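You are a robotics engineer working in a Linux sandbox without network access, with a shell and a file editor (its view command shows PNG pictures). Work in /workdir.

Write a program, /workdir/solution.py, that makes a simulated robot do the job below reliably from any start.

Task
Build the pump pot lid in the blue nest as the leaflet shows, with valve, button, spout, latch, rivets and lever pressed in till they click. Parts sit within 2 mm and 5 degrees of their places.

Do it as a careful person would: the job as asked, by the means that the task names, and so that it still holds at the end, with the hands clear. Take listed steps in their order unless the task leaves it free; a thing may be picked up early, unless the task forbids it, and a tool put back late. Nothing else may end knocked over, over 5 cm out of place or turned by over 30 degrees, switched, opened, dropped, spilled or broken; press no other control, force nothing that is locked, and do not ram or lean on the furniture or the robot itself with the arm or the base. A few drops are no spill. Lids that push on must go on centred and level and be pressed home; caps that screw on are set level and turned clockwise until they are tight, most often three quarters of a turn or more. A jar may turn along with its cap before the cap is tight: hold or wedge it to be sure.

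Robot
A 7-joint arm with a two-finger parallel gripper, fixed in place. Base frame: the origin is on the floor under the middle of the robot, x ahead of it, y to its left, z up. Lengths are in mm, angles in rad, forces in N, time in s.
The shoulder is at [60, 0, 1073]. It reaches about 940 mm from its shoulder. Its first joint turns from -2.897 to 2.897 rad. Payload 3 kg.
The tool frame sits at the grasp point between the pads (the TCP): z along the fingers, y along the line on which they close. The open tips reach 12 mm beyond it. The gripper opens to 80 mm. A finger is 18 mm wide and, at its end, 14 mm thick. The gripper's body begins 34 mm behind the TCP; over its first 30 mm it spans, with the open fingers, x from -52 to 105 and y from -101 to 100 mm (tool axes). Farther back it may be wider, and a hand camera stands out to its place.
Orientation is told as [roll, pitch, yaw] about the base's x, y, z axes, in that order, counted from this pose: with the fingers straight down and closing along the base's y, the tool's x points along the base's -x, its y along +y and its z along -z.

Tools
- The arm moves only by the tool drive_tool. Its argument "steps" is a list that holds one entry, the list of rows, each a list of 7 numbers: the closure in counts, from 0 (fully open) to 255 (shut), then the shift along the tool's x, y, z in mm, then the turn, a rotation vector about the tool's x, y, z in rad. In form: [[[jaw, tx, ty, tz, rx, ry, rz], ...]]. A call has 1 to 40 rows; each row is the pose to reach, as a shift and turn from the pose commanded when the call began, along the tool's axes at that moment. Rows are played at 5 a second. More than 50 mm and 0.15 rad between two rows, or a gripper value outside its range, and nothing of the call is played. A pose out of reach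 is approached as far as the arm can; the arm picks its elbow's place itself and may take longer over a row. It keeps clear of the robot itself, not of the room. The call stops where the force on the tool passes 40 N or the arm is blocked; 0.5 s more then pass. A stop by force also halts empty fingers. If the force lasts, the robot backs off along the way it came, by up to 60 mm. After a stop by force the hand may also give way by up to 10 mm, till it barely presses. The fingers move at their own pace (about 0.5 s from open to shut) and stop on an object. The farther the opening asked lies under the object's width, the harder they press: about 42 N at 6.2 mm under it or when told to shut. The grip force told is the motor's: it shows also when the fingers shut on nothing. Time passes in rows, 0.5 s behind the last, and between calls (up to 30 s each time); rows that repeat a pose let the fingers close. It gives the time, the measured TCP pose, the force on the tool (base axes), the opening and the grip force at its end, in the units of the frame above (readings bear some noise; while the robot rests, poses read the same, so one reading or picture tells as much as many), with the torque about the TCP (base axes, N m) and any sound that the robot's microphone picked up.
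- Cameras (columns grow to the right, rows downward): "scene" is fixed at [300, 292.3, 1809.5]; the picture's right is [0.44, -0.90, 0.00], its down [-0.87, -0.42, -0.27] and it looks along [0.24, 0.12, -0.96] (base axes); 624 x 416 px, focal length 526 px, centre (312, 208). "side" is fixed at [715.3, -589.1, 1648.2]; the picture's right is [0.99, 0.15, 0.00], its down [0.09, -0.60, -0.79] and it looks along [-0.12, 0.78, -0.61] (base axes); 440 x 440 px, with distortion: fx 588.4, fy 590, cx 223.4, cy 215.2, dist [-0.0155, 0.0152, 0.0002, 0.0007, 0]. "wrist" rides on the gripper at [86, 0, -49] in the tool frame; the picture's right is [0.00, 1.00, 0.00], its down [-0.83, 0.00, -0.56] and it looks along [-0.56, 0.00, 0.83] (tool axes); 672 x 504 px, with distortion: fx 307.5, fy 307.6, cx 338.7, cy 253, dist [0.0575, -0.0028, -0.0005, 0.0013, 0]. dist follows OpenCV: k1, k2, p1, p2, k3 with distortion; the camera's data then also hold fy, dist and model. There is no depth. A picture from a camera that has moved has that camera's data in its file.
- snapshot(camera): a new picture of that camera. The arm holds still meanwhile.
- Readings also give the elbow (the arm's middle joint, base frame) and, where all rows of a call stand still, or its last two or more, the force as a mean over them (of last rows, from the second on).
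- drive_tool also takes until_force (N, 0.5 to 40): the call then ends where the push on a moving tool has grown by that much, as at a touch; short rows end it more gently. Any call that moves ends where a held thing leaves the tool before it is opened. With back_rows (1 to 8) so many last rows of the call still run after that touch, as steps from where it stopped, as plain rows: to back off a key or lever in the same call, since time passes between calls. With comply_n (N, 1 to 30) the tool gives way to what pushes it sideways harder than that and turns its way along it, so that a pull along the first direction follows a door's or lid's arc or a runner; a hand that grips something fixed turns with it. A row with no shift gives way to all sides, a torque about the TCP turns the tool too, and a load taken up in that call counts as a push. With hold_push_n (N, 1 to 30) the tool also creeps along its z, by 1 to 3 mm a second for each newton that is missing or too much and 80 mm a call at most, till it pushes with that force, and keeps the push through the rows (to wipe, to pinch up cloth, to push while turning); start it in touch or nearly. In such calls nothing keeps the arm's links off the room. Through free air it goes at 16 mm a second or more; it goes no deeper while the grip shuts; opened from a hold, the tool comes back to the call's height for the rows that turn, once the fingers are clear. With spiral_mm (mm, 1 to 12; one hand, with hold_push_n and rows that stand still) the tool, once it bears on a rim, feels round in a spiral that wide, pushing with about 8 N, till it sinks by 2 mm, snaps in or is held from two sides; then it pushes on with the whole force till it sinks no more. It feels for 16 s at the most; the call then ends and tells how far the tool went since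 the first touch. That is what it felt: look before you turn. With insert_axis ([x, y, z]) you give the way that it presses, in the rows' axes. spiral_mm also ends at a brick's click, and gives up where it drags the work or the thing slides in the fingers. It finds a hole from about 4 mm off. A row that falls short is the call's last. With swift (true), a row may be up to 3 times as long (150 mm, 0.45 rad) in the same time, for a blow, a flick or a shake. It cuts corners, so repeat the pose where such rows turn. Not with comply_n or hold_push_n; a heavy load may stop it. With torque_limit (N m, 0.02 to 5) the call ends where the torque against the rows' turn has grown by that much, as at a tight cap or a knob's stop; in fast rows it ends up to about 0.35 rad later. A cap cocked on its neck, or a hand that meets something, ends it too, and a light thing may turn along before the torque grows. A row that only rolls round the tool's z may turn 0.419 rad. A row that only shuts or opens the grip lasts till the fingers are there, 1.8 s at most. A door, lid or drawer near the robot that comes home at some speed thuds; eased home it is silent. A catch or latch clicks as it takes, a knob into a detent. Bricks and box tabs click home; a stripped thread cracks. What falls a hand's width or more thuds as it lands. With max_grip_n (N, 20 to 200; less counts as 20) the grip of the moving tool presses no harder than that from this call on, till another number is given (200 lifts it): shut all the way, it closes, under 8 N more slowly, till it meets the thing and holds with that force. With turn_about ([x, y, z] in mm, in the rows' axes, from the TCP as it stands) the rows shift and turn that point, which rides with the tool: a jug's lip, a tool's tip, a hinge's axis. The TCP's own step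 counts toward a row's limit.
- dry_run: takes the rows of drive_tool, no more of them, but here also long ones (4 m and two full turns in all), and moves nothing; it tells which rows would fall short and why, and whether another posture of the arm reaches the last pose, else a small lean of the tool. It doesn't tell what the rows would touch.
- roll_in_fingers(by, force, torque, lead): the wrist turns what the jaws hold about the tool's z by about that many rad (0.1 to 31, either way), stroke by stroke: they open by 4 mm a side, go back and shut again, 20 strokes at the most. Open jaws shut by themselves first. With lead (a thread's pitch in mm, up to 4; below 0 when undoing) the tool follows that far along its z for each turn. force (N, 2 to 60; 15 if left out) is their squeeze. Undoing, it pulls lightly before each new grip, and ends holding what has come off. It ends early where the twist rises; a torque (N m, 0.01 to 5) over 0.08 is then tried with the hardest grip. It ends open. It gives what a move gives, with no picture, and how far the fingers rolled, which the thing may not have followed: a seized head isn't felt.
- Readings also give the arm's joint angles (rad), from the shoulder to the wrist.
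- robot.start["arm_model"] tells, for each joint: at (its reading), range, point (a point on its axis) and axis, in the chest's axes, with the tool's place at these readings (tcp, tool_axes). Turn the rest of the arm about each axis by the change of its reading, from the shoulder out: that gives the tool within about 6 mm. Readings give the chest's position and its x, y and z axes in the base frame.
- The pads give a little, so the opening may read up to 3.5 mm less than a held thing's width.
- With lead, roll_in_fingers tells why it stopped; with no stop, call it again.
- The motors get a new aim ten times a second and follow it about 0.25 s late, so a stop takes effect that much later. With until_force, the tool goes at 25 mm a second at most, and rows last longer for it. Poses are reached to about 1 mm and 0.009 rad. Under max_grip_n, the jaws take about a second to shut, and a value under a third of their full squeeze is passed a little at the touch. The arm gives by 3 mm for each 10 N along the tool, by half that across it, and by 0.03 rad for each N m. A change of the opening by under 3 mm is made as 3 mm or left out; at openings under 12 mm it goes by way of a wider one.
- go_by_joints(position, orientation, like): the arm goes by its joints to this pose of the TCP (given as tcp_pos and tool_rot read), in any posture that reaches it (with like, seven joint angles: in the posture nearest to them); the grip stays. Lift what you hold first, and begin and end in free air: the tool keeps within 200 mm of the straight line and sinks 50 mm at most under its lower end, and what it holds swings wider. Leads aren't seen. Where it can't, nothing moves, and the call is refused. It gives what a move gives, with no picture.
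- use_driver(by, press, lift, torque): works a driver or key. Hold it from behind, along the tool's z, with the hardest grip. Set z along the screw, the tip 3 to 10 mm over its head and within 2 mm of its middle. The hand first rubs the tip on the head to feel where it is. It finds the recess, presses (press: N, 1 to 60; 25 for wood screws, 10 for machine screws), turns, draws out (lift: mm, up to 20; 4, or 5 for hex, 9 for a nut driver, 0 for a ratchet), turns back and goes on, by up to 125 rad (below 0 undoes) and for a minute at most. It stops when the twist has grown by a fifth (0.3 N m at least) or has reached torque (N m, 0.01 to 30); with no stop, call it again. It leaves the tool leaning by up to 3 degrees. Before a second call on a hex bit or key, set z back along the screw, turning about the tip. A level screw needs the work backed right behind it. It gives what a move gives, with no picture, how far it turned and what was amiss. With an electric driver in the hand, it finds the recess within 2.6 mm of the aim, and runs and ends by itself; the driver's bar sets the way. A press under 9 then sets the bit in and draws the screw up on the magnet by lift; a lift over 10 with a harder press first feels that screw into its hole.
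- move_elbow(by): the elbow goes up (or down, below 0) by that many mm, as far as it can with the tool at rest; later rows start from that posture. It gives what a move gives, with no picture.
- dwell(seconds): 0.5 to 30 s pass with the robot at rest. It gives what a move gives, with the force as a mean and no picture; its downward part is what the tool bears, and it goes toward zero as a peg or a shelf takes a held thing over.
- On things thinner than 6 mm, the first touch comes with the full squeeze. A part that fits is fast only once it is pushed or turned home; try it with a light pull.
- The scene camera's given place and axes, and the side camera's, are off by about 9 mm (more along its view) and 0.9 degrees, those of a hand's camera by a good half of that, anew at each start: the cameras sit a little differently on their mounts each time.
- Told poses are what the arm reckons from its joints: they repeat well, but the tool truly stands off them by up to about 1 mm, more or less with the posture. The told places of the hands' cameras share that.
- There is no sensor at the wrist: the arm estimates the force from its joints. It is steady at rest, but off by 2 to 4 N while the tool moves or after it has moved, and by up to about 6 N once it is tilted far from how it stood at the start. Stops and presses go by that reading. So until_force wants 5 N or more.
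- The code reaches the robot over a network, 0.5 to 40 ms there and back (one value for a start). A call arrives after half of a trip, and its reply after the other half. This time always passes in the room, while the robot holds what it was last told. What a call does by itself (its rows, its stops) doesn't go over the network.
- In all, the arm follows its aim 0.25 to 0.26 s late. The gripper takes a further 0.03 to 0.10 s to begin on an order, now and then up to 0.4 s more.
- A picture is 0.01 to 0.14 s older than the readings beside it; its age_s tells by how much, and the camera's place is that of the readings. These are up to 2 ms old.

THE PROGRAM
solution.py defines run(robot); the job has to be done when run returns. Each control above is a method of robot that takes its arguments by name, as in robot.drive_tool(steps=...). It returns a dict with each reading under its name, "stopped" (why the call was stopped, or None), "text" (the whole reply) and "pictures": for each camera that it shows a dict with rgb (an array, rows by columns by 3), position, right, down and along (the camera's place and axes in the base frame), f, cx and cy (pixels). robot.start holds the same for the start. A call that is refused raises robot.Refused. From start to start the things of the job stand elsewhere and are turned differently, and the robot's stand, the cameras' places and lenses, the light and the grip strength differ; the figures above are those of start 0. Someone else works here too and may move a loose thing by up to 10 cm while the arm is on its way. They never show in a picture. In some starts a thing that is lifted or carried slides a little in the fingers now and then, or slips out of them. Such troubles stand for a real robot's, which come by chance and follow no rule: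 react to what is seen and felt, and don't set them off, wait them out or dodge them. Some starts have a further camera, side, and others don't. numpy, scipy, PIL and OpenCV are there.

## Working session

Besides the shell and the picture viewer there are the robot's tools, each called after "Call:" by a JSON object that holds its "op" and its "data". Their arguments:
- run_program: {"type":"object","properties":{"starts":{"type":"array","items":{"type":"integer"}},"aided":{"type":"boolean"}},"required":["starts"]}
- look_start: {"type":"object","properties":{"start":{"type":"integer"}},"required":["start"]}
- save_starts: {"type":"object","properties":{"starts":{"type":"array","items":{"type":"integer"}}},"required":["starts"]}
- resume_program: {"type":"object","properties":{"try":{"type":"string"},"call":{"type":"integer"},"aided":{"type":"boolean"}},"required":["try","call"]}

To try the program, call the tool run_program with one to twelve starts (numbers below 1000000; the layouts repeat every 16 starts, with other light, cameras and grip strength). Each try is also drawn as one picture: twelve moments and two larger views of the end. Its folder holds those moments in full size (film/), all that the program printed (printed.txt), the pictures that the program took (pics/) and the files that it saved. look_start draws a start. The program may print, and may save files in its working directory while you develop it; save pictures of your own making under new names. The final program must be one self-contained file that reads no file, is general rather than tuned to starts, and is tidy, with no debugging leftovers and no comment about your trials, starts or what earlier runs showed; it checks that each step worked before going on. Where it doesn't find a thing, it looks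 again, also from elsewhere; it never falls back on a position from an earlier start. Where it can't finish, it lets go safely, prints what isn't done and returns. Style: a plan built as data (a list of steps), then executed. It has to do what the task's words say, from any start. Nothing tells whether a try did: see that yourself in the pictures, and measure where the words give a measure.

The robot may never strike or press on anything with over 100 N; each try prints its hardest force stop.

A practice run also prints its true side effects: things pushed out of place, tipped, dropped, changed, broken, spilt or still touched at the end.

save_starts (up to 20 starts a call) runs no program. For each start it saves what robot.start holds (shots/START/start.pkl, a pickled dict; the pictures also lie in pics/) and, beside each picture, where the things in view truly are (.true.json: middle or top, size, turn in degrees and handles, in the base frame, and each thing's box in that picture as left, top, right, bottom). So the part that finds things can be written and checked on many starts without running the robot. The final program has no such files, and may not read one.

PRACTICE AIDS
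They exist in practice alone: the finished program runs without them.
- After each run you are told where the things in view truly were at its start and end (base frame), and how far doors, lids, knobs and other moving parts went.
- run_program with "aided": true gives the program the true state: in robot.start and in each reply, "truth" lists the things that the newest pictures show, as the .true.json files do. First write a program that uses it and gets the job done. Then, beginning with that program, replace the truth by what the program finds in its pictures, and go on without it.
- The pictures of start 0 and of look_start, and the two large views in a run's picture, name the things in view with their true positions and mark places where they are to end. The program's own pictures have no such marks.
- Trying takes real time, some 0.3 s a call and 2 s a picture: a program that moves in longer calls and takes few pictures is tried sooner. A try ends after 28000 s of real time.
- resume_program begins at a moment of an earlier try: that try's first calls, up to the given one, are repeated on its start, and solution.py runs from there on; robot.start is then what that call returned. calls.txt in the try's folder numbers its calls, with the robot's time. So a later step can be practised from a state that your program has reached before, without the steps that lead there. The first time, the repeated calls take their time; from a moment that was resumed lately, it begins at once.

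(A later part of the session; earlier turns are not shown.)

```bash
cd /workdir/dev; cat p00* p10_geom.py p20_shape.py p30_view.py 2>/dev/null
```

```text
import collections
import contextlib
import dataclasses
import functools
import itertools
import math

import cv2
import numpy as np
from scipy.spatial.transform import Rotation

# ---------------------------------------------------------------------------
# Poses: 4 x 4 matrices, mm and rad
# ---------------------------------------------------------------------------

X, Y, Z = np.eye(3)


def pose(rotation=None, place=(0.0, 0.0, 0.0)):
    out = np.eye(4)
    if rotation is not None:
        out[:3, :3] = rotation
    out[:3, 3] = place
    return out


def shift(x, y=0.0, z=0.0):
    return pose(place=x if np.ndim(x) else (x, y, z))


def turn(vector):
    return pose(cv2.Rodrigues(np.asarray(vector, float))[0])


def level(x, y, z, yaw=0.0):
    return shift(x, y, z) @ turn(Z * yaw)


def raised(where, height):
    return shift(0, 0, height) @ where


def inverse(a):
    return np.linalg.inv(a)


def apply(a, points):
    return np.asarray(points, float) @ a[:3, :3].T + a[:3, 3]


def rotvec(a):
    return Rotation.from_matrix(a[:3, :3]).as_rotvec()


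def nudge(a, step):
    """The pose shifted by step[:3] and turned by step[3:] about its own origin, in the outer axes."""
    return pose(turn(step[3:])[:3, :3] @ a[:3, :3], a[:3, 3] + step[:3])


def difference(a, b):
    """The step that nudges b onto a."""
    return np.r_[a[:3, 3] - b[:3, 3], rotvec(a @ inverse(b))]


def norm(vector):
    return float(np.linalg.norm(vector))


def unit(vector):
    vector = np.asarray(vector, float)
    return vector / (np.sqrt(np.einsum("...i,...i", vector, vector))[..., None] + 1e-12)


def wrap(angle):
    return (angle + math.pi) % math.tau - math.pi


def tilt(a):
    """The angle between the pose's z and straight up."""
    return math.acos(np.clip(a[2, 2], -1, 1))


def bearing(vector):
    return math.atan2(vector[1], vector[0])


def polar(radius, angle):
    return np.array([radius * math.cos(angle), radius * math.sin(angle), 0.0])


def align(a, b):
    """The shortest turn that brings direction a onto direction b."""
    axis = np.cross(a, b)
    if norm(axis) < 1e-9 and np.dot(a, b) < 0:
        return turn(unit(np.cross(a, X if abs(a[0]) < 0.9 else Y)) * math.pi)
    return turn(unit(axis) * math.atan2(norm(axis), np.dot(a, b)))


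# ---------------------------------------------------------------------------
# Shapes: solids, and the edges that a camera sees of them
# ---------------------------------------------------------------------------

def slab_span(start, way, low, high):
    a, b = (low - start) / way, (high - start) / way
    return np.minimum(a, b), np.maximum(a, b)


def disc_span(x, y, way_x, way_y, radius):
    a = way_x * way_x + way_y * way_y
    b = x * way_x + y * way_y
    root = np.sqrt(np.maximum(b * b - a * (x * x + y * y - radius * radius), 0.0))
    return (-b - root) / a, (-b + root) / a


class Shape:
    """Upright tubes and boxes. Edges carry a sign: +1 where their inner side is the darker one.

    blur is the margin by which the solids are grown where they hide another thing.
    """

    def __init__(self, blur=-0.4, see_through=False):
        self.blur, self.see_through = blur, see_through
        self.tubes, self.boxes = np.zeros((0, 6)), np.zeros((0, 6))
        self.rods, self.edges = np.zeros((0, 7)), np.zeros((0, 7))

    def _add(self, points, tangents, sign):
        self.edges = np.vstack([self.edges, np.c_[points, tangents, np.full(len(points), sign)]])
        return self

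    def ring(self, radius, z, at=(0, 0), sign=0, count=None):
        angles = np.linspace(0, math.tau, count or int(np.clip(radius * 3, 16, 96)), endpoint=False)
        c, s = np.cos(angles), np.sin(angles)
        return self._add(np.c_[at[0] + radius * c, at[1] + radius * s, z + 0 * c], np.c_[-s, c, 0 * c], sign)

    def line(self, a, b, sign=0, count=None):
        a, b = np.array(a, float), np.array(b, float)
        count = count or int(np.clip(norm(b - a) / 1.5, 4, 30))
        share = (np.arange(count) + 1.0)[:, None] / (count + 1)
        return self._add(a + share * (b - a), np.tile(unit(b - a), (count, 1)), sign)

    def outline(self, corners, z, sign=0, count=None):
        for a, b in zip(corners, corners[1:]):
            self.line((*a, z), (*b, z), sign, count)
        return self

    def frame(self, x0, x1, y0, y1, z, sign=0, count=None):
        return self.outline([(x0, y0), (x1, y0), (x1, y1), (x0, y1), (x0, y0)], z, sign, count)

    def rod(self, radius, a, b, count=None):
        """A rounded surface about the line from a to b, whose outline depends on where it is seen from."""
        a, b = np.array(a, float), np.array(b, float)
        points = np.linspace(a, b, (count or int(np.clip(norm(b - a) / 1.2, 3, 16))) + 2)[1:-1]
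        self.rods = np.vstack([self.rods, [(*point, *unit(b - a), radius) for point in points]])
        return self

    def flank(self, radius, z0, z1, at=(0, 0), count=None):
        return self.rod(radius, (*at, z0), (*at, z1), count)

    def tube(self, radius, z0, z1, at=(0, 0), bore=0.0):
        self.tubes = np.vstack([self.tubes, (at[0], at[1], radius, bore, z0, z1)])
        return self

    def box(self, x0, x1, y0, y1, z0, z1):
        self.boxes = np.vstack([self.boxes, (x0, x1, y0, y1, z0, z1)])
        return self

    def block(self, x0, x1, y0, y1, z0, z1, count=None):
        """A box with all of its edges."""
        self.frame(x0, x1, y0, y1, z0, count=count).frame(x0, x1, y0, y1, z1, count=count)
        for x, y in ((x0, y0), (x1, y0), (x1, y1), (x0, y1)):
            self.line((x, y, z0), (x, y, z1), count=count)
        return self.box(x0, x1, y0, y1, z0, z1)

    def pillow(self, radius, x0, x1, y0, y1, z0, z1, count=None):
        """A box with rounded edges."""
        outer = np.array([(x0, x1), (y0, y1), (z0, z1)], float)
        inner = outer + (radius, -radius)
        for a, b in itertools.combinations(itertools.product(*inner), 2):
            if np.count_nonzero(np.subtract(a, b)) == 1:
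                self.rod(radius, a, b, count)
        for axis in range(3):
            self.box(*np.where(np.arange(3)[:, None] == axis, outer, inner).ravel())
        return self

    def hulls(self):
        return list(self.skins(25.0))

    def bounds(self):
        points = np.vstack(self.hulls)
        return points.min(0), points.max(0)

    def contour(self, eye):
        """Rows of point, tangent and sign for all edges and for the rods' outlines as seen from the eye."""
        points, axes, radius = self.rods[:, :3], self.rods[:, 3:6], self.rods[:, 6:]
        toward = eye - points - axes * ((eye - points) * axes).sum(1)[:, None]
        cosine = np.minimum(radius / (np.linalg.norm(toward, axis=1)[:, None] + 1e-9), 1)
        forward, aside = unit(toward) * cosine, np.cross(axes, unit(toward)) * np.sqrt(1 - cosine ** 2)
        return np.concatenate([self.edges, *(np.c_[points + radius * (forward + side * aside), axes, 0 * radius]
                                             for side in (-1, 1))])

    def may_hide(self, centre, radius, eye):
        """Whether the solids come near the way from the eye to a ball."""
        low, high = self.bounds
        near, far = slab_span(centre, eye - centre + 1e-9, low - radius - 1, high + radius + 1)
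        return not self.see_through and max(near.max(), 0) < min(far.min(), 1)

    def hides(self, points, eye, grow=-0.15):
        """Which points have some of the solids, grown by a margin, between them and the eye."""
        hidden = np.zeros(len(points), bool)
        starts, ways = points.T, unit(eye - points).T + 1e-9
        if len(self.boxes):
            near, far = 0.0, np.inf
            for start, way, (low, high) in zip(starts, ways, self.boxes.T.reshape(3, 2, -1, 1)):
                enter, leave = slab_span(start, way, low - grow, high + grow)
                near, far = np.maximum(near, enter), np.minimum(far, leave)
            hidden |= (far - near > 0.05).any(0)
        if len(self.tubes):
            x, y, radius, bore, z0, z1 = self.tubes.T[..., None]
            near, far = slab_span(starts[2], ways[2], z0 - grow, z1 + grow)
            enter, leave = disc_span(starts[0] - x, starts[1] - y, ways[0], ways[1], radius + grow)
            near, far = np.maximum(np.maximum(near, enter), 0), np.minimum(far, leave)
            enter, leave = disc_span(starts[0] - x, starts[1] - y, ways[0], ways[1], (bore - grow) * (bore > 0))
            hollow = np.maximum(np.minimum(far, leave) - np.maximum(near, enter), 0)
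            hidden |= (far - near - hollow > 0.05).any(0)
        return hidden

    def distance(self, points):
        """How far each point is from the solids; below 0 inside."""
        x0, x1, y0, y1, z0, z1 = self.boxes.T[..., None]
        x, y, radius, bore, bottom, top = self.tubes.T[..., None]
        px, py, pz = points.T
        r = np.hypot(px - x, py - y)
        gaps = np.concatenate([[np.maximum(x0 - px, px - x1), np.maximum(y0 - py, py - y1), np.maximum(z0 - pz, pz - z1)],
                               [r - radius, np.where(bore > 0, bore - r, -np.inf), np.maximum(bottom - pz, pz - top)]], 1)
        return (np.sqrt((np.maximum(gaps, 0) ** 2).sum(0)) + np.minimum(gaps.max(0), 0)).min(0)

    def height(self, points):
        """The top of the solids over each point; 0 beside them."""
        px, py, top = points[..., 0], points[..., 1], np.zeros(points.shape[:-1])
        for x0, x1, y0, y1, _, z1 in self.boxes:
            top = np.maximum(top, z1 * ((px > x0) & (px < x1) & (py > y0) & (py < y1)))
        for x, y, radius, bore, _, z1 in self.tubes:
            r = np.hypot(px - x, py - y)
            top = np.maximum(top, z1 * ((r >= bore) & (r < radius)))
        return top

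    def skins(self, pitch):
        """For each solid, points on its surface about pitch apart."""
        def spaced(low, high):
            return np.linspace(low, high, int(math.ceil((high - low) / pitch)) + 1)

        for low, high in zip(self.boxes[:, ::2], self.boxes[:, 1::2]):
            grid = np.stack(np.meshgrid(*map(spaced, low, high)), -1).reshape(-1, 3)
            yield grid[(np.isclose(grid, low) | np.isclose(grid, high)).any(1)]
        for x, y, radius, _, z0, z1 in self.tubes:
            angles = np.linspace(0, math.tau, 4 * max(4, int(math.ceil(radius * 1.6 / pitch))), endpoint=False)
            yield np.vstack([np.c_[x + radius * np.cos(angles), y + radius * np.sin(angles), z + 0 * angles]
                             for z in spaced(z0, z1)])

    def skin(self, pitch):
        return np.vstack(list(self.skins(pitch)))

    def crust(self):
        """Points on all faces of the solids, under a millimetre apart."""
        faces = [Shape().tube(ring, z, z, (x, y)).skin(0.8) for x, y, radius, bore, *ends in self.tubes
                 for ring in np.arange(bore, radius, 0.8) for z in ends]
        return np.vstack([self.skin(0.8), *faces])


# ---------------------------------------------------------------------------
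# Pictures, and fitting shapes to their edges
# ---------------------------------------------------------------------------

class View:
    """One picture with its camera. mount is how the camera truly sits against its told pose."""

    def __init__(self, picture, mount=None):
        self.rgb = np.asarray(picture["rgb"], np.float32)
        self.tone = cv2.GaussianBlur(16.0 * np.sqrt(self.rgb + 8.0), (0, 0), 0.6)
        axes = Rotation.from_matrix(np.array([picture[k] for k in ("right", "down", "along")], float).T)
        self.told = pose(axes.as_matrix(), picture["position"])
        self.pose = self.told if mount is None else self.told @ mount
        self.focal = np.array([picture["f"], picture.get("fy", picture["f"])], float)
        self.centre = np.array([picture["cx"], picture["cy"]], float)
        self.dist = np.array(picture.get("dist", np.zeros(5)), float)
        self.fingers = []

    @property
    def eye(self):
        return self.pose[:3, 3]

    def project(self, points, camera=None):
        camera = self.pose if camera is None else camera
        local = (points - camera[:3, 3]) @ camera[:3, :3]
        depth = np.maximum(local[..., 2], 0.5 * np.hypot(local[..., 0], local[..., 1]) + 1e-6)
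        x, y = local[..., 0] / depth, local[..., 1] / depth
        k1, k2, p1, p2, k3 = self.dist
        r2 = x * x + y * y
        gain = 1 + r2 * (k1 + r2 * (k2 + r2 * k3)) + 2 * (p1 * y + p2 * x)
        pixels = np.empty(np.shape(x) + (2,))
        pixels[..., 0] = (x * gain + p2 * r2) * self.focal[0] + self.centre[0]
        pixels[..., 1] = (y * gain + p1 * r2) * self.focal[1] + self.centre[1]
        return pixels

    def rays(self, pixels):
        matrix = np.array([[self.focal[0], 0, self.centre[0]], [0, self.focal[1], self.centre[1]], [0, 0, 1]])
        flat = cv2.undistortPoints(np.asarray(pixels, float).reshape(-1, 1, 2), matrix, self.dist).reshape(-1, 2)
        return np.c_[flat, np.ones(len(flat))] @ self.pose[:3, :3].T

    def on_level(self, pixels, z):
        rays = self.rays(pixels)
        return self.eye + rays * (z - self.eye[2]) / rays[:, 2:]

    def within(self, pixels, margin=5):
        x, y, (rows, columns) = pixels[..., 0], pixels[..., 1], self.rgb.shape[:2]
        return (x > margin) & (y > margin) & (x < columns - 1 - margin) & (y < rows - 1 - margin)

    def sample(self, pixels, image=None):
        flat = pixels.reshape(-1, 2).astype(np.float32)
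        grid = np.concatenate([flat, np.zeros((256 - len(flat) % 256, 2), np.float32)]).reshape(-1, 256, 2)
        image = self.tone if image is None else image
        values = cv2.remap(image, grid, None, cv2.INTER_LINEAR, borderMode=cv2.BORDER_REPLICATE)
        return values.reshape(grid.shape[0] * 256, -1)[:len(flat)].reshape(pixels.shape[:-1] + image.shape[2:])

    def uncovered(self, others):
        """The picture's mask of what neither the fingers nor the other things may cover."""
        mask = np.ones(self.rgb.shape[:2], np.float32)
        for shape, where in (*others, *self.fingers):
            for points in shape.hulls:
                hull = cv2.convexHull(np.rint(self.project(apply(where, points))).astype(np.int32))
                cv2.fillConvexPoly(mask, hull, 0.0)
        return cv2.erode(mask, np.ones((3, 3)))

    def in_the_way(self, others, centre, radius):
        """Those of the other things and the fingers that may hide something of a ball."""
        return [(shape, where) for shape, where in (*others, *self.fingers)
                if shape.may_hide((centre - where[:3, 3]) @ where[:3, :3], radius, (self.eye - where[:3, 3]) @ where[:3, :3])]

    def open_to(self, points, screens):
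        """Which points lie in the picture with none of the screens before them."""
        seen = self.within(self.project(points))
        for shape, where in screens:
            back = inverse(where)
            seen &= ~shape.hides(apply(back, points), apply(back, self.eye), shape.blur)
        return seen

    def visible(self, shape, placed, screens=()):
        """The shape's edge rows that this picture shows."""
        eye = apply(inverse(placed), self.eye)
        rows = shape.contour(eye)
        rows = rows[~shape.hides(rows[:, :3], eye)]
        return rows[self.open_to(apply(placed, rows[:, :3]), screens)]

    def trace(self, rows, placed):
        """Pixels and outward normals of edge rows."""
        pixels = self.project(apply(placed, rows[:, :3]))
        along = unit(self.project(apply(placed, rows[:, :3] + 0.2 * rows[:, 3:6])) - pixels)
        return pixels, np.c_[-along[:, 1], along[:, 0]]

    def find_edges(self, pixels, normals, signs, reach):
        """For each pixel the offset along its normal of the likeliest edge, and that edge's weight."""
        offsets = np.arange(-reach - 1.5, reach + 1.6, 0.5)
        along = np.c_[normals[:, 1], -normals[:, 0]]
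        spots = (pixels[:, None, None] + offsets[None, :, None, None] * normals[:, None, None]
                 + np.array([-1.2, 0, 1.2])[None, None, :, None] * along[:, None, None])
        profile = self.sample(spots).mean(2)
        slope = profile[:, 2:] - profile[:, :-2]
        strength = np.linalg.norm(slope, axis=2)
        strength[slope.sum(2) * signs[:, None] < 0] = 0.0
        left, middle, right = strength[:, :-2], strength[:, 1:-1], strength[:, 2:]
        merit = np.where((middle >= left) & (middle > right), middle, 0.0)
        merit = merit * np.exp(-0.5 * (offsets[2:-2] / (0.7 * reach)) ** 2)
        best = (np.arange(len(pixels)), merit.argmax(1))
        bend = np.minimum(left[best] - 2 * middle[best] + right[best], -1e-6)
        offset = offsets[2:-2][best[1]] + 0.25 * np.clip((left[best] - right[best]) / bend, -2, 2)
        return offset, ramp(middle[best], 2.5, 9.0) * (merit[best] > 0)


def ramp(value, low, high):
    return np.clip((value - low) / (high - low), 0.0, 1.0)


def colour_share(rgb, colour):
    """How much, from 0 to 1, each pixel is of the named colour."""
    r, g, b = np.moveaxis(rgb, -1, 0)
    high, low = rgb.max(-1), rgb.min(-1)
    scale = high + 15.0
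    if colour == "red":
        return ramp((r - np.maximum(g, b)) / scale, 0.2, 0.36)
    if colour == "yellow":
        return ramp((np.minimum(r, g + 20) - b) / scale, 0.2, 0.36) * ramp(g / (r + 1), 0.55, 0.7)
    if colour == "blue":
        return ramp((b - r) / scale, 0.14, 0.28) * ramp((b - g) / scale, 0.0, 0.1)
    if colour == "green":
        return ramp((g - np.maximum(r, b)) / scale, 0.15, 0.28) * ramp((r - b) / scale, -0.14, -0.07) * ramp(g, 50, 80)
    if colour == "bench":
        return ramp((g - r) / scale, 0.04, 0.11) * ramp((g - b) / scale, -0.06, 0.0)
    if colour == "dark":
        return ramp((g - r) / scale, 0.16, 0.07) * ramp(high, 125, 85) * ramp((high - low) / scale, 0.32, 0.2)
    if colour == "wire":
        return ramp((g - r) / scale, 0.22, 0.1) * ramp(low, 45, 80)
    if colour == "grey":
        return ramp((high - low) / scale, 0.3, 0.2) * ramp((g - np.maximum(r, b)) / scale, 0.08, 0.03) * ramp(low, 30, 55)
    return ramp((high - low) / scale, 0.28, 0.16) * ramp(low, 75, 120)


def adjust(sights, spread, reaches):
    """Finds the state that lays model edges on picture edges.

    sights(state) lists (view, camera pose, shape, shape's pose, things in the way);
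    spread is how far each entry of the state is expected to be from 0.
    """
    spread = np.asarray(spread, float)
    state = np.zeros(len(spread))
    for reach in reaches:
        marks = []
        for view, camera, shape, placed, screens in sights(state):
            view.pose = camera
            rows = view.visible(shape, placed, screens)
            if len(rows) == 0:
                marks.append(None)
                continue
            pixels, normals = view.trace(rows, placed)
            offset, weight = view.find_edges(pixels, normals, rows[:, 6], reach)
            marks.append((rows[:, :3], pixels + offset[:, None] * normals, normals, weight))
        if all(mark is None for mark in marks):
            break

        def misses(at):
            return np.concatenate([((view.project(apply(placed, mark[0]), camera) - mark[1]) * mark[2]).sum(1)
                                   for (view, camera, _, placed, _), mark in zip(sights(at), marks) if mark])

        weight = np.concatenate([mark[3] for mark in marks if mark])
        miss = misses(state)
        slopes = np.stack([misses(state + step) - miss for step in np.eye(len(state)) * 1e-4], 1) / 1e-4
        change = np.zeros(len(state))
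        for width in (0.8, 0.5, 0.3, 0.25):
            trust = weight / (1 + ((miss + slopes @ change) / (width * reach)) ** 2) / (0.3 * reach + 0.5) ** 2
            change = -np.linalg.solve(slopes.T @ (slopes * trust[:, None]) + np.diag(spread ** -2.0),
                                      slopes.T @ (trust * miss) + state / spread ** 2)
        state = state + change
    return state


def fit(views, part, placed, spread, others=(), reaches=(5, 3, 2, 2), pivot=None):
    """The part's pose, refined; spread holds for shifts and turns in the pivot's frame, else about its middle."""
    middle = apply(placed, part.middle)
    pivot = shift(middle) if pivot is None else pivot
    held = inverse(pivot) @ placed
    screens = [view.in_the_way(others, middle, part.radius + 5) for view in views]

    def moved(state):
        return pivot @ nudge(np.eye(4), state) @ held

    def sights(state):
        where = moved(state)
        return [(view, view.pose, part.shape, where, hiding) for view, hiding in zip(views, screens)]

    return moved(adjust(sights, spread, reaches))


def edge_match(views, part, placed, others=()):
    """How many of the part's edges, from 0 to 1, the pictures show where they should be."""
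    marks = []
    for view in views:
        rows = view.visible(part.shape, placed, view.in_the_way(others, apply(placed, part.middle), part.radius))
        if len(rows) >= 12:
            offset, weight = view.find_edges(*view.trace(rows, placed), rows[:, 6], 2)
            marks.append(weight * np.exp(-0.5 * (offset / 0.9) ** 2))
    return float(np.concatenate(marks).mean()) if marks else 0.0


def colour_match(views, part, placed, others=()):
    marks = []
    for view, (colour, points) in itertools.product(views, part.paint):
        points = apply(placed, points)
        points = points[view.open_to(points, view.in_the_way(others, apply(placed, part.middle), part.radius))]
        if len(points):
            marks.append(colour_share(view.sample(view.project(points), view.rgb), colour))
    return float(np.concatenate(marks).mean()) if marks else 0.9


def bench_around(views, part, placed, others):
    """How much, from 0 to 1, of what lies round the part is bare bench, known things aside."""
    marks = [np.ones(2)]
    for view in views:
        pixels = view.project(apply(placed, part.skin))
        centre = (pixels.min(0) + pixels.max(0)) / 2
        ways = circle_points(1, 0, 24)[:, :2]
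        ring = centre + ways * (((pixels - centre) @ ways.T).max(0) + 6)[:, None]
        points = view.on_level(ring, apply(placed, part.skin)[:, 2].min() + 1)
        seen = view.open_to(points - 0.5 * Z, view.in_the_way(others, apply(placed, part.middle), 2 * part.radius + 20))
        marks.append(colour_share(view.sample(ring, view.rgb), "bench")[seen])
    return float(np.concatenate(marks).mean())


def in_sight(views, part, placed, others):
    """How much of the part, from 0 to 1, the best of the views has in its picture with nothing before it."""
    points, middle = apply(placed, part.skin[::5]), apply(placed, part.middle)
    return max((view.open_to(points, view.in_the_way(others, middle, part.radius)).mean() for view in views), default=0.0)


def agreement(views, part, placed, others=()):
    return edge_match(views, part, placed, others) * colour_match(views, part, placed, others)


def best_fit(views, part, guesses, spread, others=(), pivot=None):
    """The best of the fits that begin at these guesses, the first being favoured, and its edge match."""
    fits = [fit(views, part, guess, spread, others, (3, 2, 2), pivot) for guess in guesses]
    scores = [edge_match(views, part, where, others) for where in fits]
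    best = np.argmax(np.array(scores) - 0.03 * (np.arange(len(fits)) > 0))
    return fits[best], scores[best]


def edge_maps(tone):
    """For eight directions, how much of an edge facing that way lies at or beside each pixel."""
    gx, gy = (cv2.Sobel(tone, cv2.CV_32F, *order, scale=0.125) for order in ((1, 0), (0, 1)))
    xx, xy, yy = (gx * gx).sum(2), (gx * gy).sum(2), (gy * gy).sum(2)
    strength = ramp(np.sqrt(xx + yy), 1.2, 6.0)
    maps = []
    for angle in np.arange(8) * math.pi / 8:
        c, s = math.cos(angle), math.sin(angle)
        facing = ((c * c * xx + 2 * c * s * xy + s * s * yy) / (xx + yy + 1e-6)) ** 4
        maps.append(cv2.GaussianBlur((strength * facing).astype(np.float32), (0, 0), 0.7))
    return np.array(maps)


def match(view, part, guesses, radius, others=(), keep=4):
    """Slides each guessed pose across the picture by up to radius; gives the best as (merit, pose)."""
    middle = apply(guesses[0], part.middle)
    screens = view.in_the_way(others, middle, part.radius)
    per_mm = view.focal[0] / norm(middle - view.eye)
    zoom = min(1.0, max(22.0, 0.45 * part.radius) / (part.radius * per_mm))
    slide = int(math.ceil(radius * per_mm * zoom))
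    half = slide + int(1.6 * part.radius * per_mm * zoom) + 4
    side = 2 * half + 1
    corner = view.project(middle) - half / zoom
    grid = corner + np.stack(np.meshgrid(*[np.arange(side)] * 2), -1) / zoom
    inside = view.within(grid, 0)
    maps = (edge_maps(view.sample(grid, cv2.GaussianBlur(view.tone, (0, 0), 0.4 / zoom))) * inside).ravel()
    rgb = view.sample(grid, view.rgb)
    shares = {colour: (colour_share(rgb, colour) * inside).ravel() for colour, _ in part.paint}
    steps = np.stack(np.meshgrid(*[np.arange(-slide, slide + 1)] * 2), -1).reshape(-1, 2)
    steps = steps[np.hypot(*steps.T) <= slide + 0.5]
    strides = steps[:, 1] * side + steps[:, 0]

    def cells(pixels):
        spot = np.clip(np.rint((pixels - corner) * zoom).astype(int), slide, side - 1 - slide)
        return (spot[:, 1] * side + spot[:, 0])[:, None]

    found = []
    for guess in guesses:
        colours = np.concatenate([shares[colour][cells(view.project(apply(guess, points))) + strides]
                                  for colour, points in part.paint]).mean(0)
        worth = np.flatnonzero(colours > max(0.25, colours.max() - 0.45))
        rows = view.visible(part.shape, guess, screens) if len(worth) else ()
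        if len(rows) < 12:
            continue
        pixels, normals = view.trace(rows[::1 + len(rows) // 130], guess)
        facing = np.rint(np.arctan2(normals[:, 1], normals[:, 0]) * 8 / math.pi).astype(int) % 8
        merit = maps[facing[:, None] * side * side + cells(pixels) + strides[worth]].mean(0) * colours[worth]
        found.append((merit.max(), guess, steps[worth[merit.argmax()]] / zoom))
    chosen = []
    for merit, guess, step in sorted(found, key=lambda entry: -entry[0]):
        if len(chosen) < keep and all(part.angle_between(guess, other) > 0.35 for _, other in chosen):
            middle = apply(guess, part.middle)
            chosen.append((merit, shift(view.on_level(view.project(middle) + step, middle[2])[0] - middle) @ guess))
    return chosen
```

```bash
cd /workdir/dev; cat p40_parts.py p50_arm.py
```

```text
# ---------------------------------------------------------------------------
# The jig, the rack and the parts. Each part's z points up once it is built in,
# and its -y toward the spout.
# ---------------------------------------------------------------------------

PLATE_TOP, NEST_TOP, RACK_TOP, BORE = 8.0, 26.0, 30.2, 22.6
RIVET_PLACES = [polar(42, math.radians(degrees))[:2] for degrees in (60, 180, 300)]
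RACK_HOLES = [(-77, -22), (-37, -22), (3, -22)]


def circle_points(radius, z, count=12):
    return np.array([polar(radius, k * math.tau / count) + Z * z for k in range(count)])


def line_points(a, b, count=6):
    return np.linspace(np.array(a, float), np.array(b, float), count)


class Part:
    """A shape with its colours and the ways in which it rests on a flat top.

    rests are turns of the part; the first is the way in which it usually lies. slumps are ways in which it
    may also end after a fall, propped on its peg.
    peg is its length below its origin, of which proud stays out of the rack; holes are x, y and yaw there.
    """

    def __init__(self, name, shape, paint, rests=(np.eye(4),), slumps=(), round_=False, peg=0.0, proud=0.0, holes=()):
        self.name, self.shape, self.paint, self.round, self.peg, self.proud = name, shape, paint, round_, peg, proud
        self.sockets = [level(x, y, RACK_TOP + proud, yaw) for x, y, yaw in holes]
        self.skin = shape.skin(3.0)
        self.middle = (self.skin.min(0) + self.skin.max(0)) / 2
        self.radius = float(np.linalg.norm(self.skin - self.middle, axis=1).max())
        top = self.skin[self.skin[:, 2] > self.skin[:, 2].max() - 0.3]
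        self.crown = (top.min(0) + top.max(0)) / 2
        self.rests = [self.laid(rest) for rest in rests]
        self.slumps = [self.laid(slump) for slump in slumps]

    def laid(self, turned):
        """The part turned so, with its middle over the origin and its lowest point on the level of the origin."""
        middle = apply(turned, self.middle)
        return shift(-middle[0], -middle[1], -apply(turned, self.skin)[:, 2].min()) @ turned

    def crust(self):
        return self.shape.crust()

    def angle_between(self, a, b):
        if self.round:
            return math.acos(np.clip(a[:3, 2] @ b[:3, 2], -1, 1))
        return norm(rotvec(a @ inverse(b)))

    def resting_poses(self, place):
        """All the ways to rest with its middle over this place of a top."""
        count = 36 if self.radius < 40 else 60
        return [level(*place, yaw) @ rest for rest in self.rests + self.slumps
                for yaw in ([0.0] if self.round and abs(rest[2, 2]) > 0.9 else np.arange(count) * math.tau / count)]


UPRIGHT, UPSIDE_DOWN = np.eye(4), turn(X * math.pi)
ON_FRONT, ON_BACK = turn(X * math.pi / 2), turn(X * -math.pi / 2)
ON_RIGHT, ON_LEFT = turn(Y * math.pi / 2), turn(Y * -math.pi / 2)


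def make_jig():
    shape = Shape().box(-62, 62, -98, 58, 0, PLATE_TOP).frame(-61.7, 61.7, -97.8, 57.6, PLATE_TOP)
    shape.tube(46, PLATE_TOP, NEST_TOP - 0.7, bore=BORE).ring(46, NEST_TOP - 0.7).ring(46, PLATE_TOP + 0.05)
    shape.flank(46, 9, 25).ring(BORE, PLATE_TOP + 0.05)
    for x in (-17, 17):
        shape.tube(4.5, PLATE_TOP, 47, (x, -68)).flank(4.45, 12, 42, (x, -68), 10)
    plate = np.array([(x, y, PLATE_TOP) for x in (-54, -40, 40, 54) for y in (-80, -60, 44)])
    return Part("jig", shape, [("blue", circle_points(34, NEST_TOP)), ("pale", plate)])


def make_rack():
    shape = Shape().box(-99, 99, -42, 42, 0, RACK_TOP).box(-102, 102, -45, 45, 0, 4)
    shape.frame(-98.9, 98.9, -41.9, 41.9, RACK_TOP).frame(6.35, 27.65, 17, 23, RACK_TOP, 1)
    for at, radius in [(hole, 3.45) for hole in RACK_HOLES] + [((71, -12), 4.95), ((71, 4), 3.45)]:
        shape.ring(radius, RACK_TOP, at, 1, 20)
    top = np.array([(x, y, RACK_TOP) for x in (-57, -15, 45, 88) for y in (-33, -5, 33)])
    return Part("rack", shape, [("grey", top)])


def make_housing():
    shape = Shape().tube(51.7, 14, 58, bore=49.3).tube(51.7, 14, 18).tube(22, 0, 14).tube(11.7, 18, 28, bore=4.5)
    shape.ring(51.4, 58).ring(49.3, 58, sign=1).flank(51.8, 22, 55).ring(11.6, 28.05, sign=-1).ring(30.1, 23.7, count=40)
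    for at in RIVET_PLACES:
        shape.tube(7, 18, 58, at, bore=4.2).ring(7, 58.05, at, -1, 24).ring(3.35, 57, at, 1, 14)
    shape.box(-12, 12, -91, -51, 22, 38).outline([(-12, -55), (-12, -90.9), (12, -90.9), (12, -55)], 38.05, count=16)
    shape.ring(4.8, 38.05, (0, -81), 1, 20).ring(3.35, 38.05, (0, -65), 1, 16)
    shape.line((-12, -91, 22), (-12, -55, 22), count=8).line((12, -91, 22), (12, -55, 22), count=8)
    shape.box(-12.8, 12.8, 51, 63.5, 22, 48).outline([(12.8, 53), (12.8, 63.5), (-12.8, 63.5), (-12.8, 53)], 48.05, count=10)
    shape.frame(-10.5, 10.5, 55.3, 61.6, 48.05, 1, 7)
    body = np.vstack([circle_points(46, 45), circle_points(25, 25, 8), line_points((0, -58, 30), (0, -86, 30), 8)])
    return Part("housing", shape, [("dark", body)])


def make_cover():
    shape = Shape().tube(55, 0, 7.5, bore=52.3).tube(55, 7.5, 9.6, bore=26.2).tube(29.4, 9.6, 28.4, bore=26.2)
    shape.ring(55, 9.5).ring(55, 0.7).ring(29.4, 28.3).ring(26.2, 28.3).flank(29.4, 12, 27, count=8).ring(26.2, 8.7, sign=1)
    for at in RIVET_PLACES:
        shape.ring(3.3, 10.1, at, 1, 20)
    shape.frame(38.85, 45.15, -3.15, 3.15, 10.1, 1, 6)
    shape.outline([(0, -50.2), (5.6, -37), (-5.6, -37), (0, -50.2)], 10.1, -1, 12)
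    arrow = np.array([(x, y, 10.1) for x, y in ((0, -39), (0, -41), (0, -43), (-1.5, -39.5), (1.5, -39.5))])
    return Part("cover", shape, [("blue", circle_points(49, 10, 14)), ("pale", arrow)])


def make_valve():
    shape = Shape().tube(9, 0, 11.2).tube(7.5, 11.2, 12.7).tube(4.5, -10, 0)
    shape.ring(9, 0.05).ring(9, 11.2).ring(7.5, 12.7).ring(2.1, 12.7, sign=1, count=10).flank(9, 0, 11).flank(4.5, -9, 0)
    shape.ring(3.7, -10)
    return Part("valve", shape, [("green", circle_points(5, 6, 8))], [ON_RIGHT, UPSIDE_DOWN], [turn(Y * 1.15)], True,
                peg=10, holes=[(-77.2, 18.2, 0)])


def make_spring():
    shape = Shape(see_through=True).tube(16.4, 1.4, 30.6, bore=14.2).tube(15.5, 0, 32, bore=15.1)
    shape.ring(16.5, 31, sign=-1).ring(14.1, 31, sign=1).ring(16.5, 1, sign=-1).ring(14.1, 1, sign=1)
    return Part("spring", shape, [("wire", np.vstack([circle_points(15.3, 30.8, 24), circle_points(15.3, 1.2, 8)]))],
                [UPRIGHT, ON_RIGHT], round_=True)


def make_bellows():
    shape = Shape().tube(28, 0, 39.2).ring(28, 39).ring(28, 1.2).flank(28, 3, 37).ring(12.3, 39.6, sign=1)
    return Part("bellows", shape, [("pale", np.vstack([circle_points(21, 38), circle_points(24, 10, 8)]))],
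                [UPRIGHT, ON_RIGHT], round_=True)


def make_button():
    shape = Shape().tube(25, 0, 18.6).tube(18, 18.6, 21.7).tube(11.5, -7, 0)
    shape.ring(25.1, 18.6).ring(25.1, 0.3).flank(25.1, 1, 18, count=8).ring(17.8, 21.8)
    shape.ring(11.5, -7).flank(11.5, -7, 0)
    return Part("button", shape, [("grey", circle_points(21.5, 19))], [UPRIGHT, ON_RIGHT, UPSIDE_DOWN], round_=True)


def make_spout():
    shape = Shape().box(-10.6, 10.6, 0, 23, 1, 11).box(-10, 10, 0, 23.6, 1, 11).box(-10, 10, 0, 23, 0.4, 11.6)
    shape.box(-2, 2, -8.6, 0, 1, 11).box(-2, 2, -8, 0, 0.4, 11.6)
    half = [(10, 23)] + [(2 + 8 * math.cos(angle), -8 * math.sin(angle)) for angle in np.linspace(0, math.pi / 2, 5)]
    rim = half + [(-x, y) for x, y in half[::-1]] + half[:1]
    for (a, b), z in itertools.product(zip(rim, rim[1:]), (1, 11)):
        shape.rod(0.6, (*a, z), (*b, z), int(math.dist(a, b) / 2.5))
    for side in (-1, 1):
        shape.tube(8.6, 1, 11, (2 * side, 0)).tube(8, 0.4, 11.6, (2 * side, 0))
        shape.flank(8.6, 1, 11, (2 * side, 0), 4).flank(0.6, 1, 11, (10 * side, 23), 4)
    for radius, length, at in ((4.55, 24.8, (0, 0)), (3.05, 10.8, (0, 16))):
        shape.tube(radius, 1.5 - length, 0, at).tube(radius - 1.3, -length, 1.5 - length, at)
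        shape.flank(radius, 1.5 - length, -1, at).ring(radius - 1.3, -length, at).ring(radius, 1.5 - length, at, count=12)
    pins = np.vstack([line_points((0, 0, -8), (0, 0, -22)), line_points((0, 16, -5), (0, 16, -9), 3)])
    return Part("spout", shape, [("pale", pins)], [ON_LEFT, ON_RIGHT, UPSIDE_DOWN, ON_BACK],
                [turn(Y * 1.33), turn(Y * -1.33), turn(X * -1.23)], peg=24.8, holes=[(71, -12, 0)])


def make_latch():
    shape = Shape().block(-9.8, 9.8, -2.5, 2.5, -26.8, 1.2).pillow(2.6, -12, 12, -2.5, 11.4, 0, 13.2)
    body = np.vstack([line_points((x, 0, -24), (x, 0, -3), 4) for x in (-6, 6)] + [line_points((-8, 4, 6), (8, 4, 6), 4)])
    return Part("latch", shape, [("red", body)], [ON_FRONT, turn(X * -1.27), ON_RIGHT, ON_LEFT, UPSIDE_DOWN],
                peg=26.8, proud=10.3, holes=[(17, 20, 0), (17, 20, math.pi)])


def make_rivet():
    shape = Shape().tube(6.5, 0, 8.4).tube(4.9, 8.4, 10.1).tube(3, -12.5, 0).tube(1.6, -14.1, -12.5)
    shape.flank(6.5, 0, 8.4, count=8).ring(6.5, 0, count=24).ring(4.9, 10.1).ring(6.5, 8.4, count=12)
    shape.flank(3, -12.5, 0, count=10).ring(1.6, -14.1, count=10)
    body = np.vstack([line_points((0, 0, -11), (0, 0, -3), 4), circle_points(3, 5, 5)])
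    return Part("rivet", shape, [("pale", body)], [ON_RIGHT, UPSIDE_DOWN], round_=True,
                peg=14.1, holes=[(*hole, 0) for hole in RACK_HOLES])


def make_lever():
    shape = Shape().tube(7.5, 0, 12.4).tube(6.1, 12.4, 13.9).ring(7.5, 0.05).ring(7.5, 12.4).ring(6.1, 13.9)
    shape.flank(7.5, 0, 12.4).block(-4, 4, -22.2, -6.5, 0.8, 10.2).block(-2.9, 2.9, -2.9, 2.9, -9, 0, 3)
    body = np.vstack([circle_points(4, 7, 6), line_points((0, -9, 6), (0, -19, 6), 4)])
    return Part("lever", shape, [("yellow", body)], [ON_RIGHT @ turn(Z * 0.16), ON_LEFT @ turn(Z * -0.16), UPSIDE_DOWN],
                peg=9, holes=[(-33.1, 24.2, k * math.pi / 2) for k in range(4)])


JIG, RACK = make_jig(), make_rack()
HOUSING, VALVE, SPRING, BELLOWS, BUTTON = make_housing(), make_valve(), make_spring(), make_bellows(), make_button()
SPOUT, LATCH, COVER, RIVET, LEVER = make_spout(), make_latch(), make_cover(), make_rivet(), make_lever()


# ---------------------------------------------------------------------------
# The arm
# ---------------------------------------------------------------------------

FINGERS_DOWN = np.diag([-1.0, 1.0, -1.0, 1.0])
FULL_OPENING = 80.0
TIP = 12.0
GIVE = 0.4


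LOG = []  #dbg
KNOWN = ("t", "tcp_pos", "tool_rot", "wrist_force", "wrist_torque", "gripper_width", "gripper_force", "joint angles", "elbow", "joints allow a turn about the tool's z of", "chest position", "chest axes", "mean force", "stops so far")  #dbg
class Trouble(Exception):
    """A step did not go as it should."""


def tool_pose(place, yaw, lean=0.0):
    """Fingers down at this yaw; a lean above 0 lifts the side of the camera."""
    return level(*place, yaw) @ turn(Y * lean) @ FINGERS_DOWN


@functools.cache
def finger_shape(opening):
    shape = Shape(blur=0.7)
    for half, inner, outer, z0, z1 in ((9, 0, 14, -6, TIP), (9.5, 7, 21, -14, -6), (10.5, 12, 27, -24, -14),
                                       (10.5, 2, 27, -38, -24)):
        for side in (-1, 1):
            shape.box(-half, half, *sorted((side * (opening / 2 + inner), side * (opening / 2 + outer))), z0, z1)
    return shape


@functools.cache
def finger_points(opening):
    """Points on the fingers: close together at the tips, wider apart behind them."""
    shape = finger_shape(opening)
    return np.vstack(list(shape.skins(3.6))[:2] + list(shape.skins(7.0))[2:])


def make_hand_body():
    shape = Shape().box(-22, 22, -101, 101, -50, -35).box(-32, 32, -102, 102, -100, -50)
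    shape.box(-52, -22, -24, 24, -85, -44).box(74, 97, -22, 22, -76, -44).box(32, 105, -22, 22, -90, -62)
    return shape.tube(46, -165, -100).box(30, 85, -75, 75, -160, -108).tube(62, -280, -165)


HAND_BODY = make_hand_body().skin(8.0)


Posture = collections.namedtuple("Posture", "margin joints wrist")


class Kinematics:
    """The arm's joints, to foresee whether a pose is in easy reach and where the wrist then is."""

    def __init__(self, start):
        model = start["arm_model"]
        chest = pose(np.array(start["chest axes"], float).T, start["chest position"])
        self.home = np.array(model["at"])
        self.low, self.high = np.array(model["range"]).T
        self.points = apply(chest, model["point"])
        self.axes = unit(np.array(model["axis"]) @ chest[:3, :3].T)
        self.tool = chest @ pose(Rotation.from_matrix(np.array(model["tool_axes"]).T).as_matrix(), model["tcp"])
        self.shoulder = self.points[0]
        self.twists = np.zeros((len(self.home), 4, 4))
        self.twists[:, :3, :3] = np.cross(np.eye(3), self.axes[:, None])
        self.twists[:, :3, 3] = np.cross(self.points, self.axes)

    def forward(self, joints):
        """The tool's pose, and a point on each joint's axis and its direction."""
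        angles = (joints - self.home)[:, None, None]
        links = np.eye(4) + np.sin(angles) * self.twists + (1 - np.cos(angles)) * (self.twists @ self.twists)
        chain = np.array(list(itertools.accumulate(links, np.matmul)))
        points, axes = (np.einsum("kij,kj->ki", chain[:, :3, :3], vectors) for vectors in (self.points, self.axes))
        return chain[-1] @ self.tool, points + chain[:, :3, 3], axes

    def split(self, tool):
        """The tool's swing away from straight down, and its yaw within the turn that the wrist allows."""
        swing = align(-Z, tool[:3, 2])
        yaw = bearing(-(swing[:3, :3].T @ tool[:3, 0]))
        middle = bearing(tool[:3, 3] - self.shoulder) + math.pi / 4
        return rotvec(swing), middle + wrap(yaw - middle)

    def solve(self, tool, joints):
        """The posture next to these joint angles that reaches the pose without a swing of the elbow.

        Its margin (rad) tells how far it is from a joint's end or a dead point; wrist holds points inside the wrist.
        """
        joints, free = np.array(joints, float), [0, 1, 3, 4, 5, 6]
        for _ in range(25):
            reached, points, axes = self.forward(joints)
            error = np.r_[(tool[:3, 3] - reached[:3, 3]) / 300, cv2.Rodrigues(tool[:3, :3] @ reached[:3, :3].T)[0][:, 0]]
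            slopes = np.c_[np.cross(axes, reached[:3, 3] - points) / 300, axes].T
            if norm(error) < 0.003:
                middle = (self.low + self.high) / 2
                joints = middle + wrap(joints - middle)
                elbow_bend, agility = joints[3] - 0.55, 3 * (np.linalg.svd(slopes, compute_uv=False)[-1] - 0.07)
                wrist = points[5] + np.array([75 * axes[5], -75 * axes[5], 100 * unit(points[3] - points[5])])
                return Posture(min(*(joints - self.low), *(self.high - joints), elbow_bend, agility), joints, wrist)
            step = np.linalg.solve(slopes[:, free].T @ slopes[:, free] + 0.002 * np.eye(6), slopes[:, free].T @ error)
            joints[free] += step * min(1.0, 0.5 / norm(step))
        return Posture(-np.inf, joints, tool[None, :3, 3])

    def posture(self, tool):
        """The easiest posture for the pose with the elbow up; the wrist can be bent either way."""
        heading = bearing(tool[:3, 3] - self.shoulder)
        usual = self.solve(tool, [heading, 0.4, 0.0, 2.0, 0.0, 0.8, heading - self.split(tool)[1]])
        if not -1 < usual.margin < 0.3 or usual.joints[5] > 0.6:
            return usual
        flipped = self.solve(tool, usual.joints + (0, 0, 0, 0, math.pi, -2 * usual.joints[5], math.pi))
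        return max(usual, flipped, key=lambda posture: posture.margin)


class Arm:
    """Moves the tool. at is where it is, aim where it was told to be; short moves are reckoned from the aim."""

    def __init__(self, robot):
        self.robot = robot
        self.model = Kinematics(robot.start)
        self.jaw = self.counts(robot.start["gripper_width"])
        self.bias = np.zeros(6)
        self.clicks, self.pops, self.emptied = 0, 0, False
        self._read(robot.start)
        self.aim = self.at

    @staticmethod
    def counts(opening):
        return float(np.clip(round(255 * (1 - opening / FULL_OPENING)), 0, 255))

    def _read(self, reply):
        self.told = pose(Rotation.from_euler("xyz", reply["tool_rot"]).as_matrix(), reply["tcp_pos"]) @ FINGERS_DOWN
        self.force, self.joints = np.array(reply["wrist_force"], float), np.array(reply["joint angles"], float)
        self.opening = float(reply["gripper_width"])
        self.stopped = bool(reply["stopped"]) or "out of reach" in reply["text"]
        heard = " ".join(line for line in reply["text"].splitlines() if line.startswith("heard"))
        self.clicks += heard.count("snap") + heard.count("click")
        self.pops += heard.count("pop")
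        self.emptied |= "left the tool" in reply["text"]
        self.reply = reply  #dbg
        LOG.append((reply["t"], np.round(self.at[:3, 3], 1), reply["wrist_force"], self.opening, np.round(reply["joint angles"], 2).tolist(), [l.replace("the force on the tool changed by as much as was asked; the commanded pose now lies on the row's line, as far along as the tool got", "touch").split("; the commanded")[0] for l in reply["text"].splitlines() if l.split(":")[0] not in KNOWN]))  #dbg

    @property
    def at(self):
        return nudge(self.told, self.bias)

    @property
    def yaw(self):
        return self.model.split(self.at)[1]

    def learn(self, tool):
        """Takes over the tool's pose from the hand's camera, which tells it more finely."""
        self.bias, self.aim = difference(tool, self.told), tool

    def play(self, poses, **options):
        local = [inverse(self.aim) @ goal for goal in poses]
        rows = [[self.jaw, *map(float, step[:3, 3]), *map(float, rotvec(step))] for step in local]
        self._read(self.robot.drive_tool(steps=[rows], **options))
        far = norm(local[-1][:3, 3]) + 300 * norm(rotvec(local[-1])) > 70
        self.aim = self.at if far or self.stopped or "spiral_mm" in options else poses[-1]

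    def between(self, a, b, step=45.0, angle=0.13):
        """Poses on the straight way from a to b, the wrist turning the way that its range allows."""
        (swing_a, yaw_a), (swing_b, yaw_b) = self.model.split(a), self.model.split(b)
        turned = math.hypot(yaw_b - yaw_a, norm(swing_b - swing_a)) * 1.1
        count = int(max(1, math.ceil(norm(b[:3, 3] - a[:3, 3]) / step), math.ceil(turned / angle)))
        return [shift(a[:3, 3] + share * (b[:3, 3] - a[:3, 3])) @ turn(swing_a + share * (swing_b - swing_a))
                @ tool_pose((0, 0, 0), yaw_a + share * (yaw_b - yaw_a)) for share in np.arange(1, count + 1) / count]

    def move(self, goal, step=45.0, opening=None, **options):
        """Goes straight to the goal; True unless it was stopped or fell short."""
        if opening is not None:
            self.jaw = self.counts(opening)
        while True:
            poses = self.between(self.aim, goal, step)
            count = 40 if norm(rotvec(inverse(self.aim) @ poses[0])) < 0.06 else 20
            self.play(poses[:count], **options)
            if self.stopped or len(poses) <= count:
                return not self.stopped

    def rise(self, height, **options):
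        return self.move(raised(self.aim, height), **options)

    def rest(self):
        self.play([self.aim])

    def sweep_between(self, a, b, like):
        """Joint angles, close together, from a to b in a posture like this one; none where the straight way will do."""
        first, last = self.model.solve(a, self.joints), self.model.solve(b, like)
        span = np.abs(last.joints - first.joints).max()
        if first.margin < -1 or last.margin < 0.03 or span < 0.3:
            return []
        return list(np.linspace(first.joints, last.joints, int(span / 0.02)))

    def sweep(self, way, goal):
        """Goes by the joints along this way to the goal, in pieces short enough to keep to it and to be accepted."""
        pieces = max(1, math.ceil(np.abs(way[-1] - way[0])[:6].max() / 1.2))
        reached, *stops = np.linspace(way[0], way[-1], pieces + 1)
        while stops:
            tool = (goal if len(stops) == 1 else self.model.forward(stops[0])[0]) @ FINGERS_DOWN
            angles = Rotation.from_matrix(tool[:3, :3]).as_euler("xyz")
            try:
                self._read(self.robot.go_by_joints(position=tool[:3, 3].tolist(), orientation=angles.tolist(),
                                                   like=stops[0].tolist()))
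            except self.robot.Refused:
                if np.abs(stops[0] - reached).max() < 0.5:
                    raise
                stops.insert(0, (reached + stops[0]) / 2)
                continue
            reached, self.aim = stops.pop(0), self.at
            if self.stopped:
                return False
        return True

    def press(self, forces):
        """Pushes straight down, holding its line, with each of the forces in turn until something clicks; then eases off."""
        clicks, aim, start, idle = self.clicks, self.aim, self.at[:3, 3], self.force[2]
        for force in forces:
            drift = (self.at[:3, 3] - start) * (1, 1, 0)
            deeper = np.clip(GIVE * (force + idle - self.force[2]), 1.0, 8.0)
            if not self.move(shift(-np.clip(drift, -1.5, 1.5) - deeper * Z) @ self.aim, step=3.0):
                return
            (self.clicks > clicks or force == forces[-1]) and say("   pushing", aim[2, 3] - self.aim[2, 3], self.at[:3, 3] - start, self.force, LOG[-1][-1])  #dbg
            if self.clicks > clicks:
                break
        self.move(raised(aim, self.at[2, 3] - aim[2, 3]))

    def feel_in(self, radius):
        """Presses lightly downward and feels round for the hole."""
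        self.play([self.aim] * 2, hold_push_n=8, spiral_mm=radius, insert_axis=[float(-k) for k in self.at[2, :3]])

    def set_jaws(self, opening, **options):
        self.jaw = self.counts(opening)
        self.play([self.aim], **options)
```

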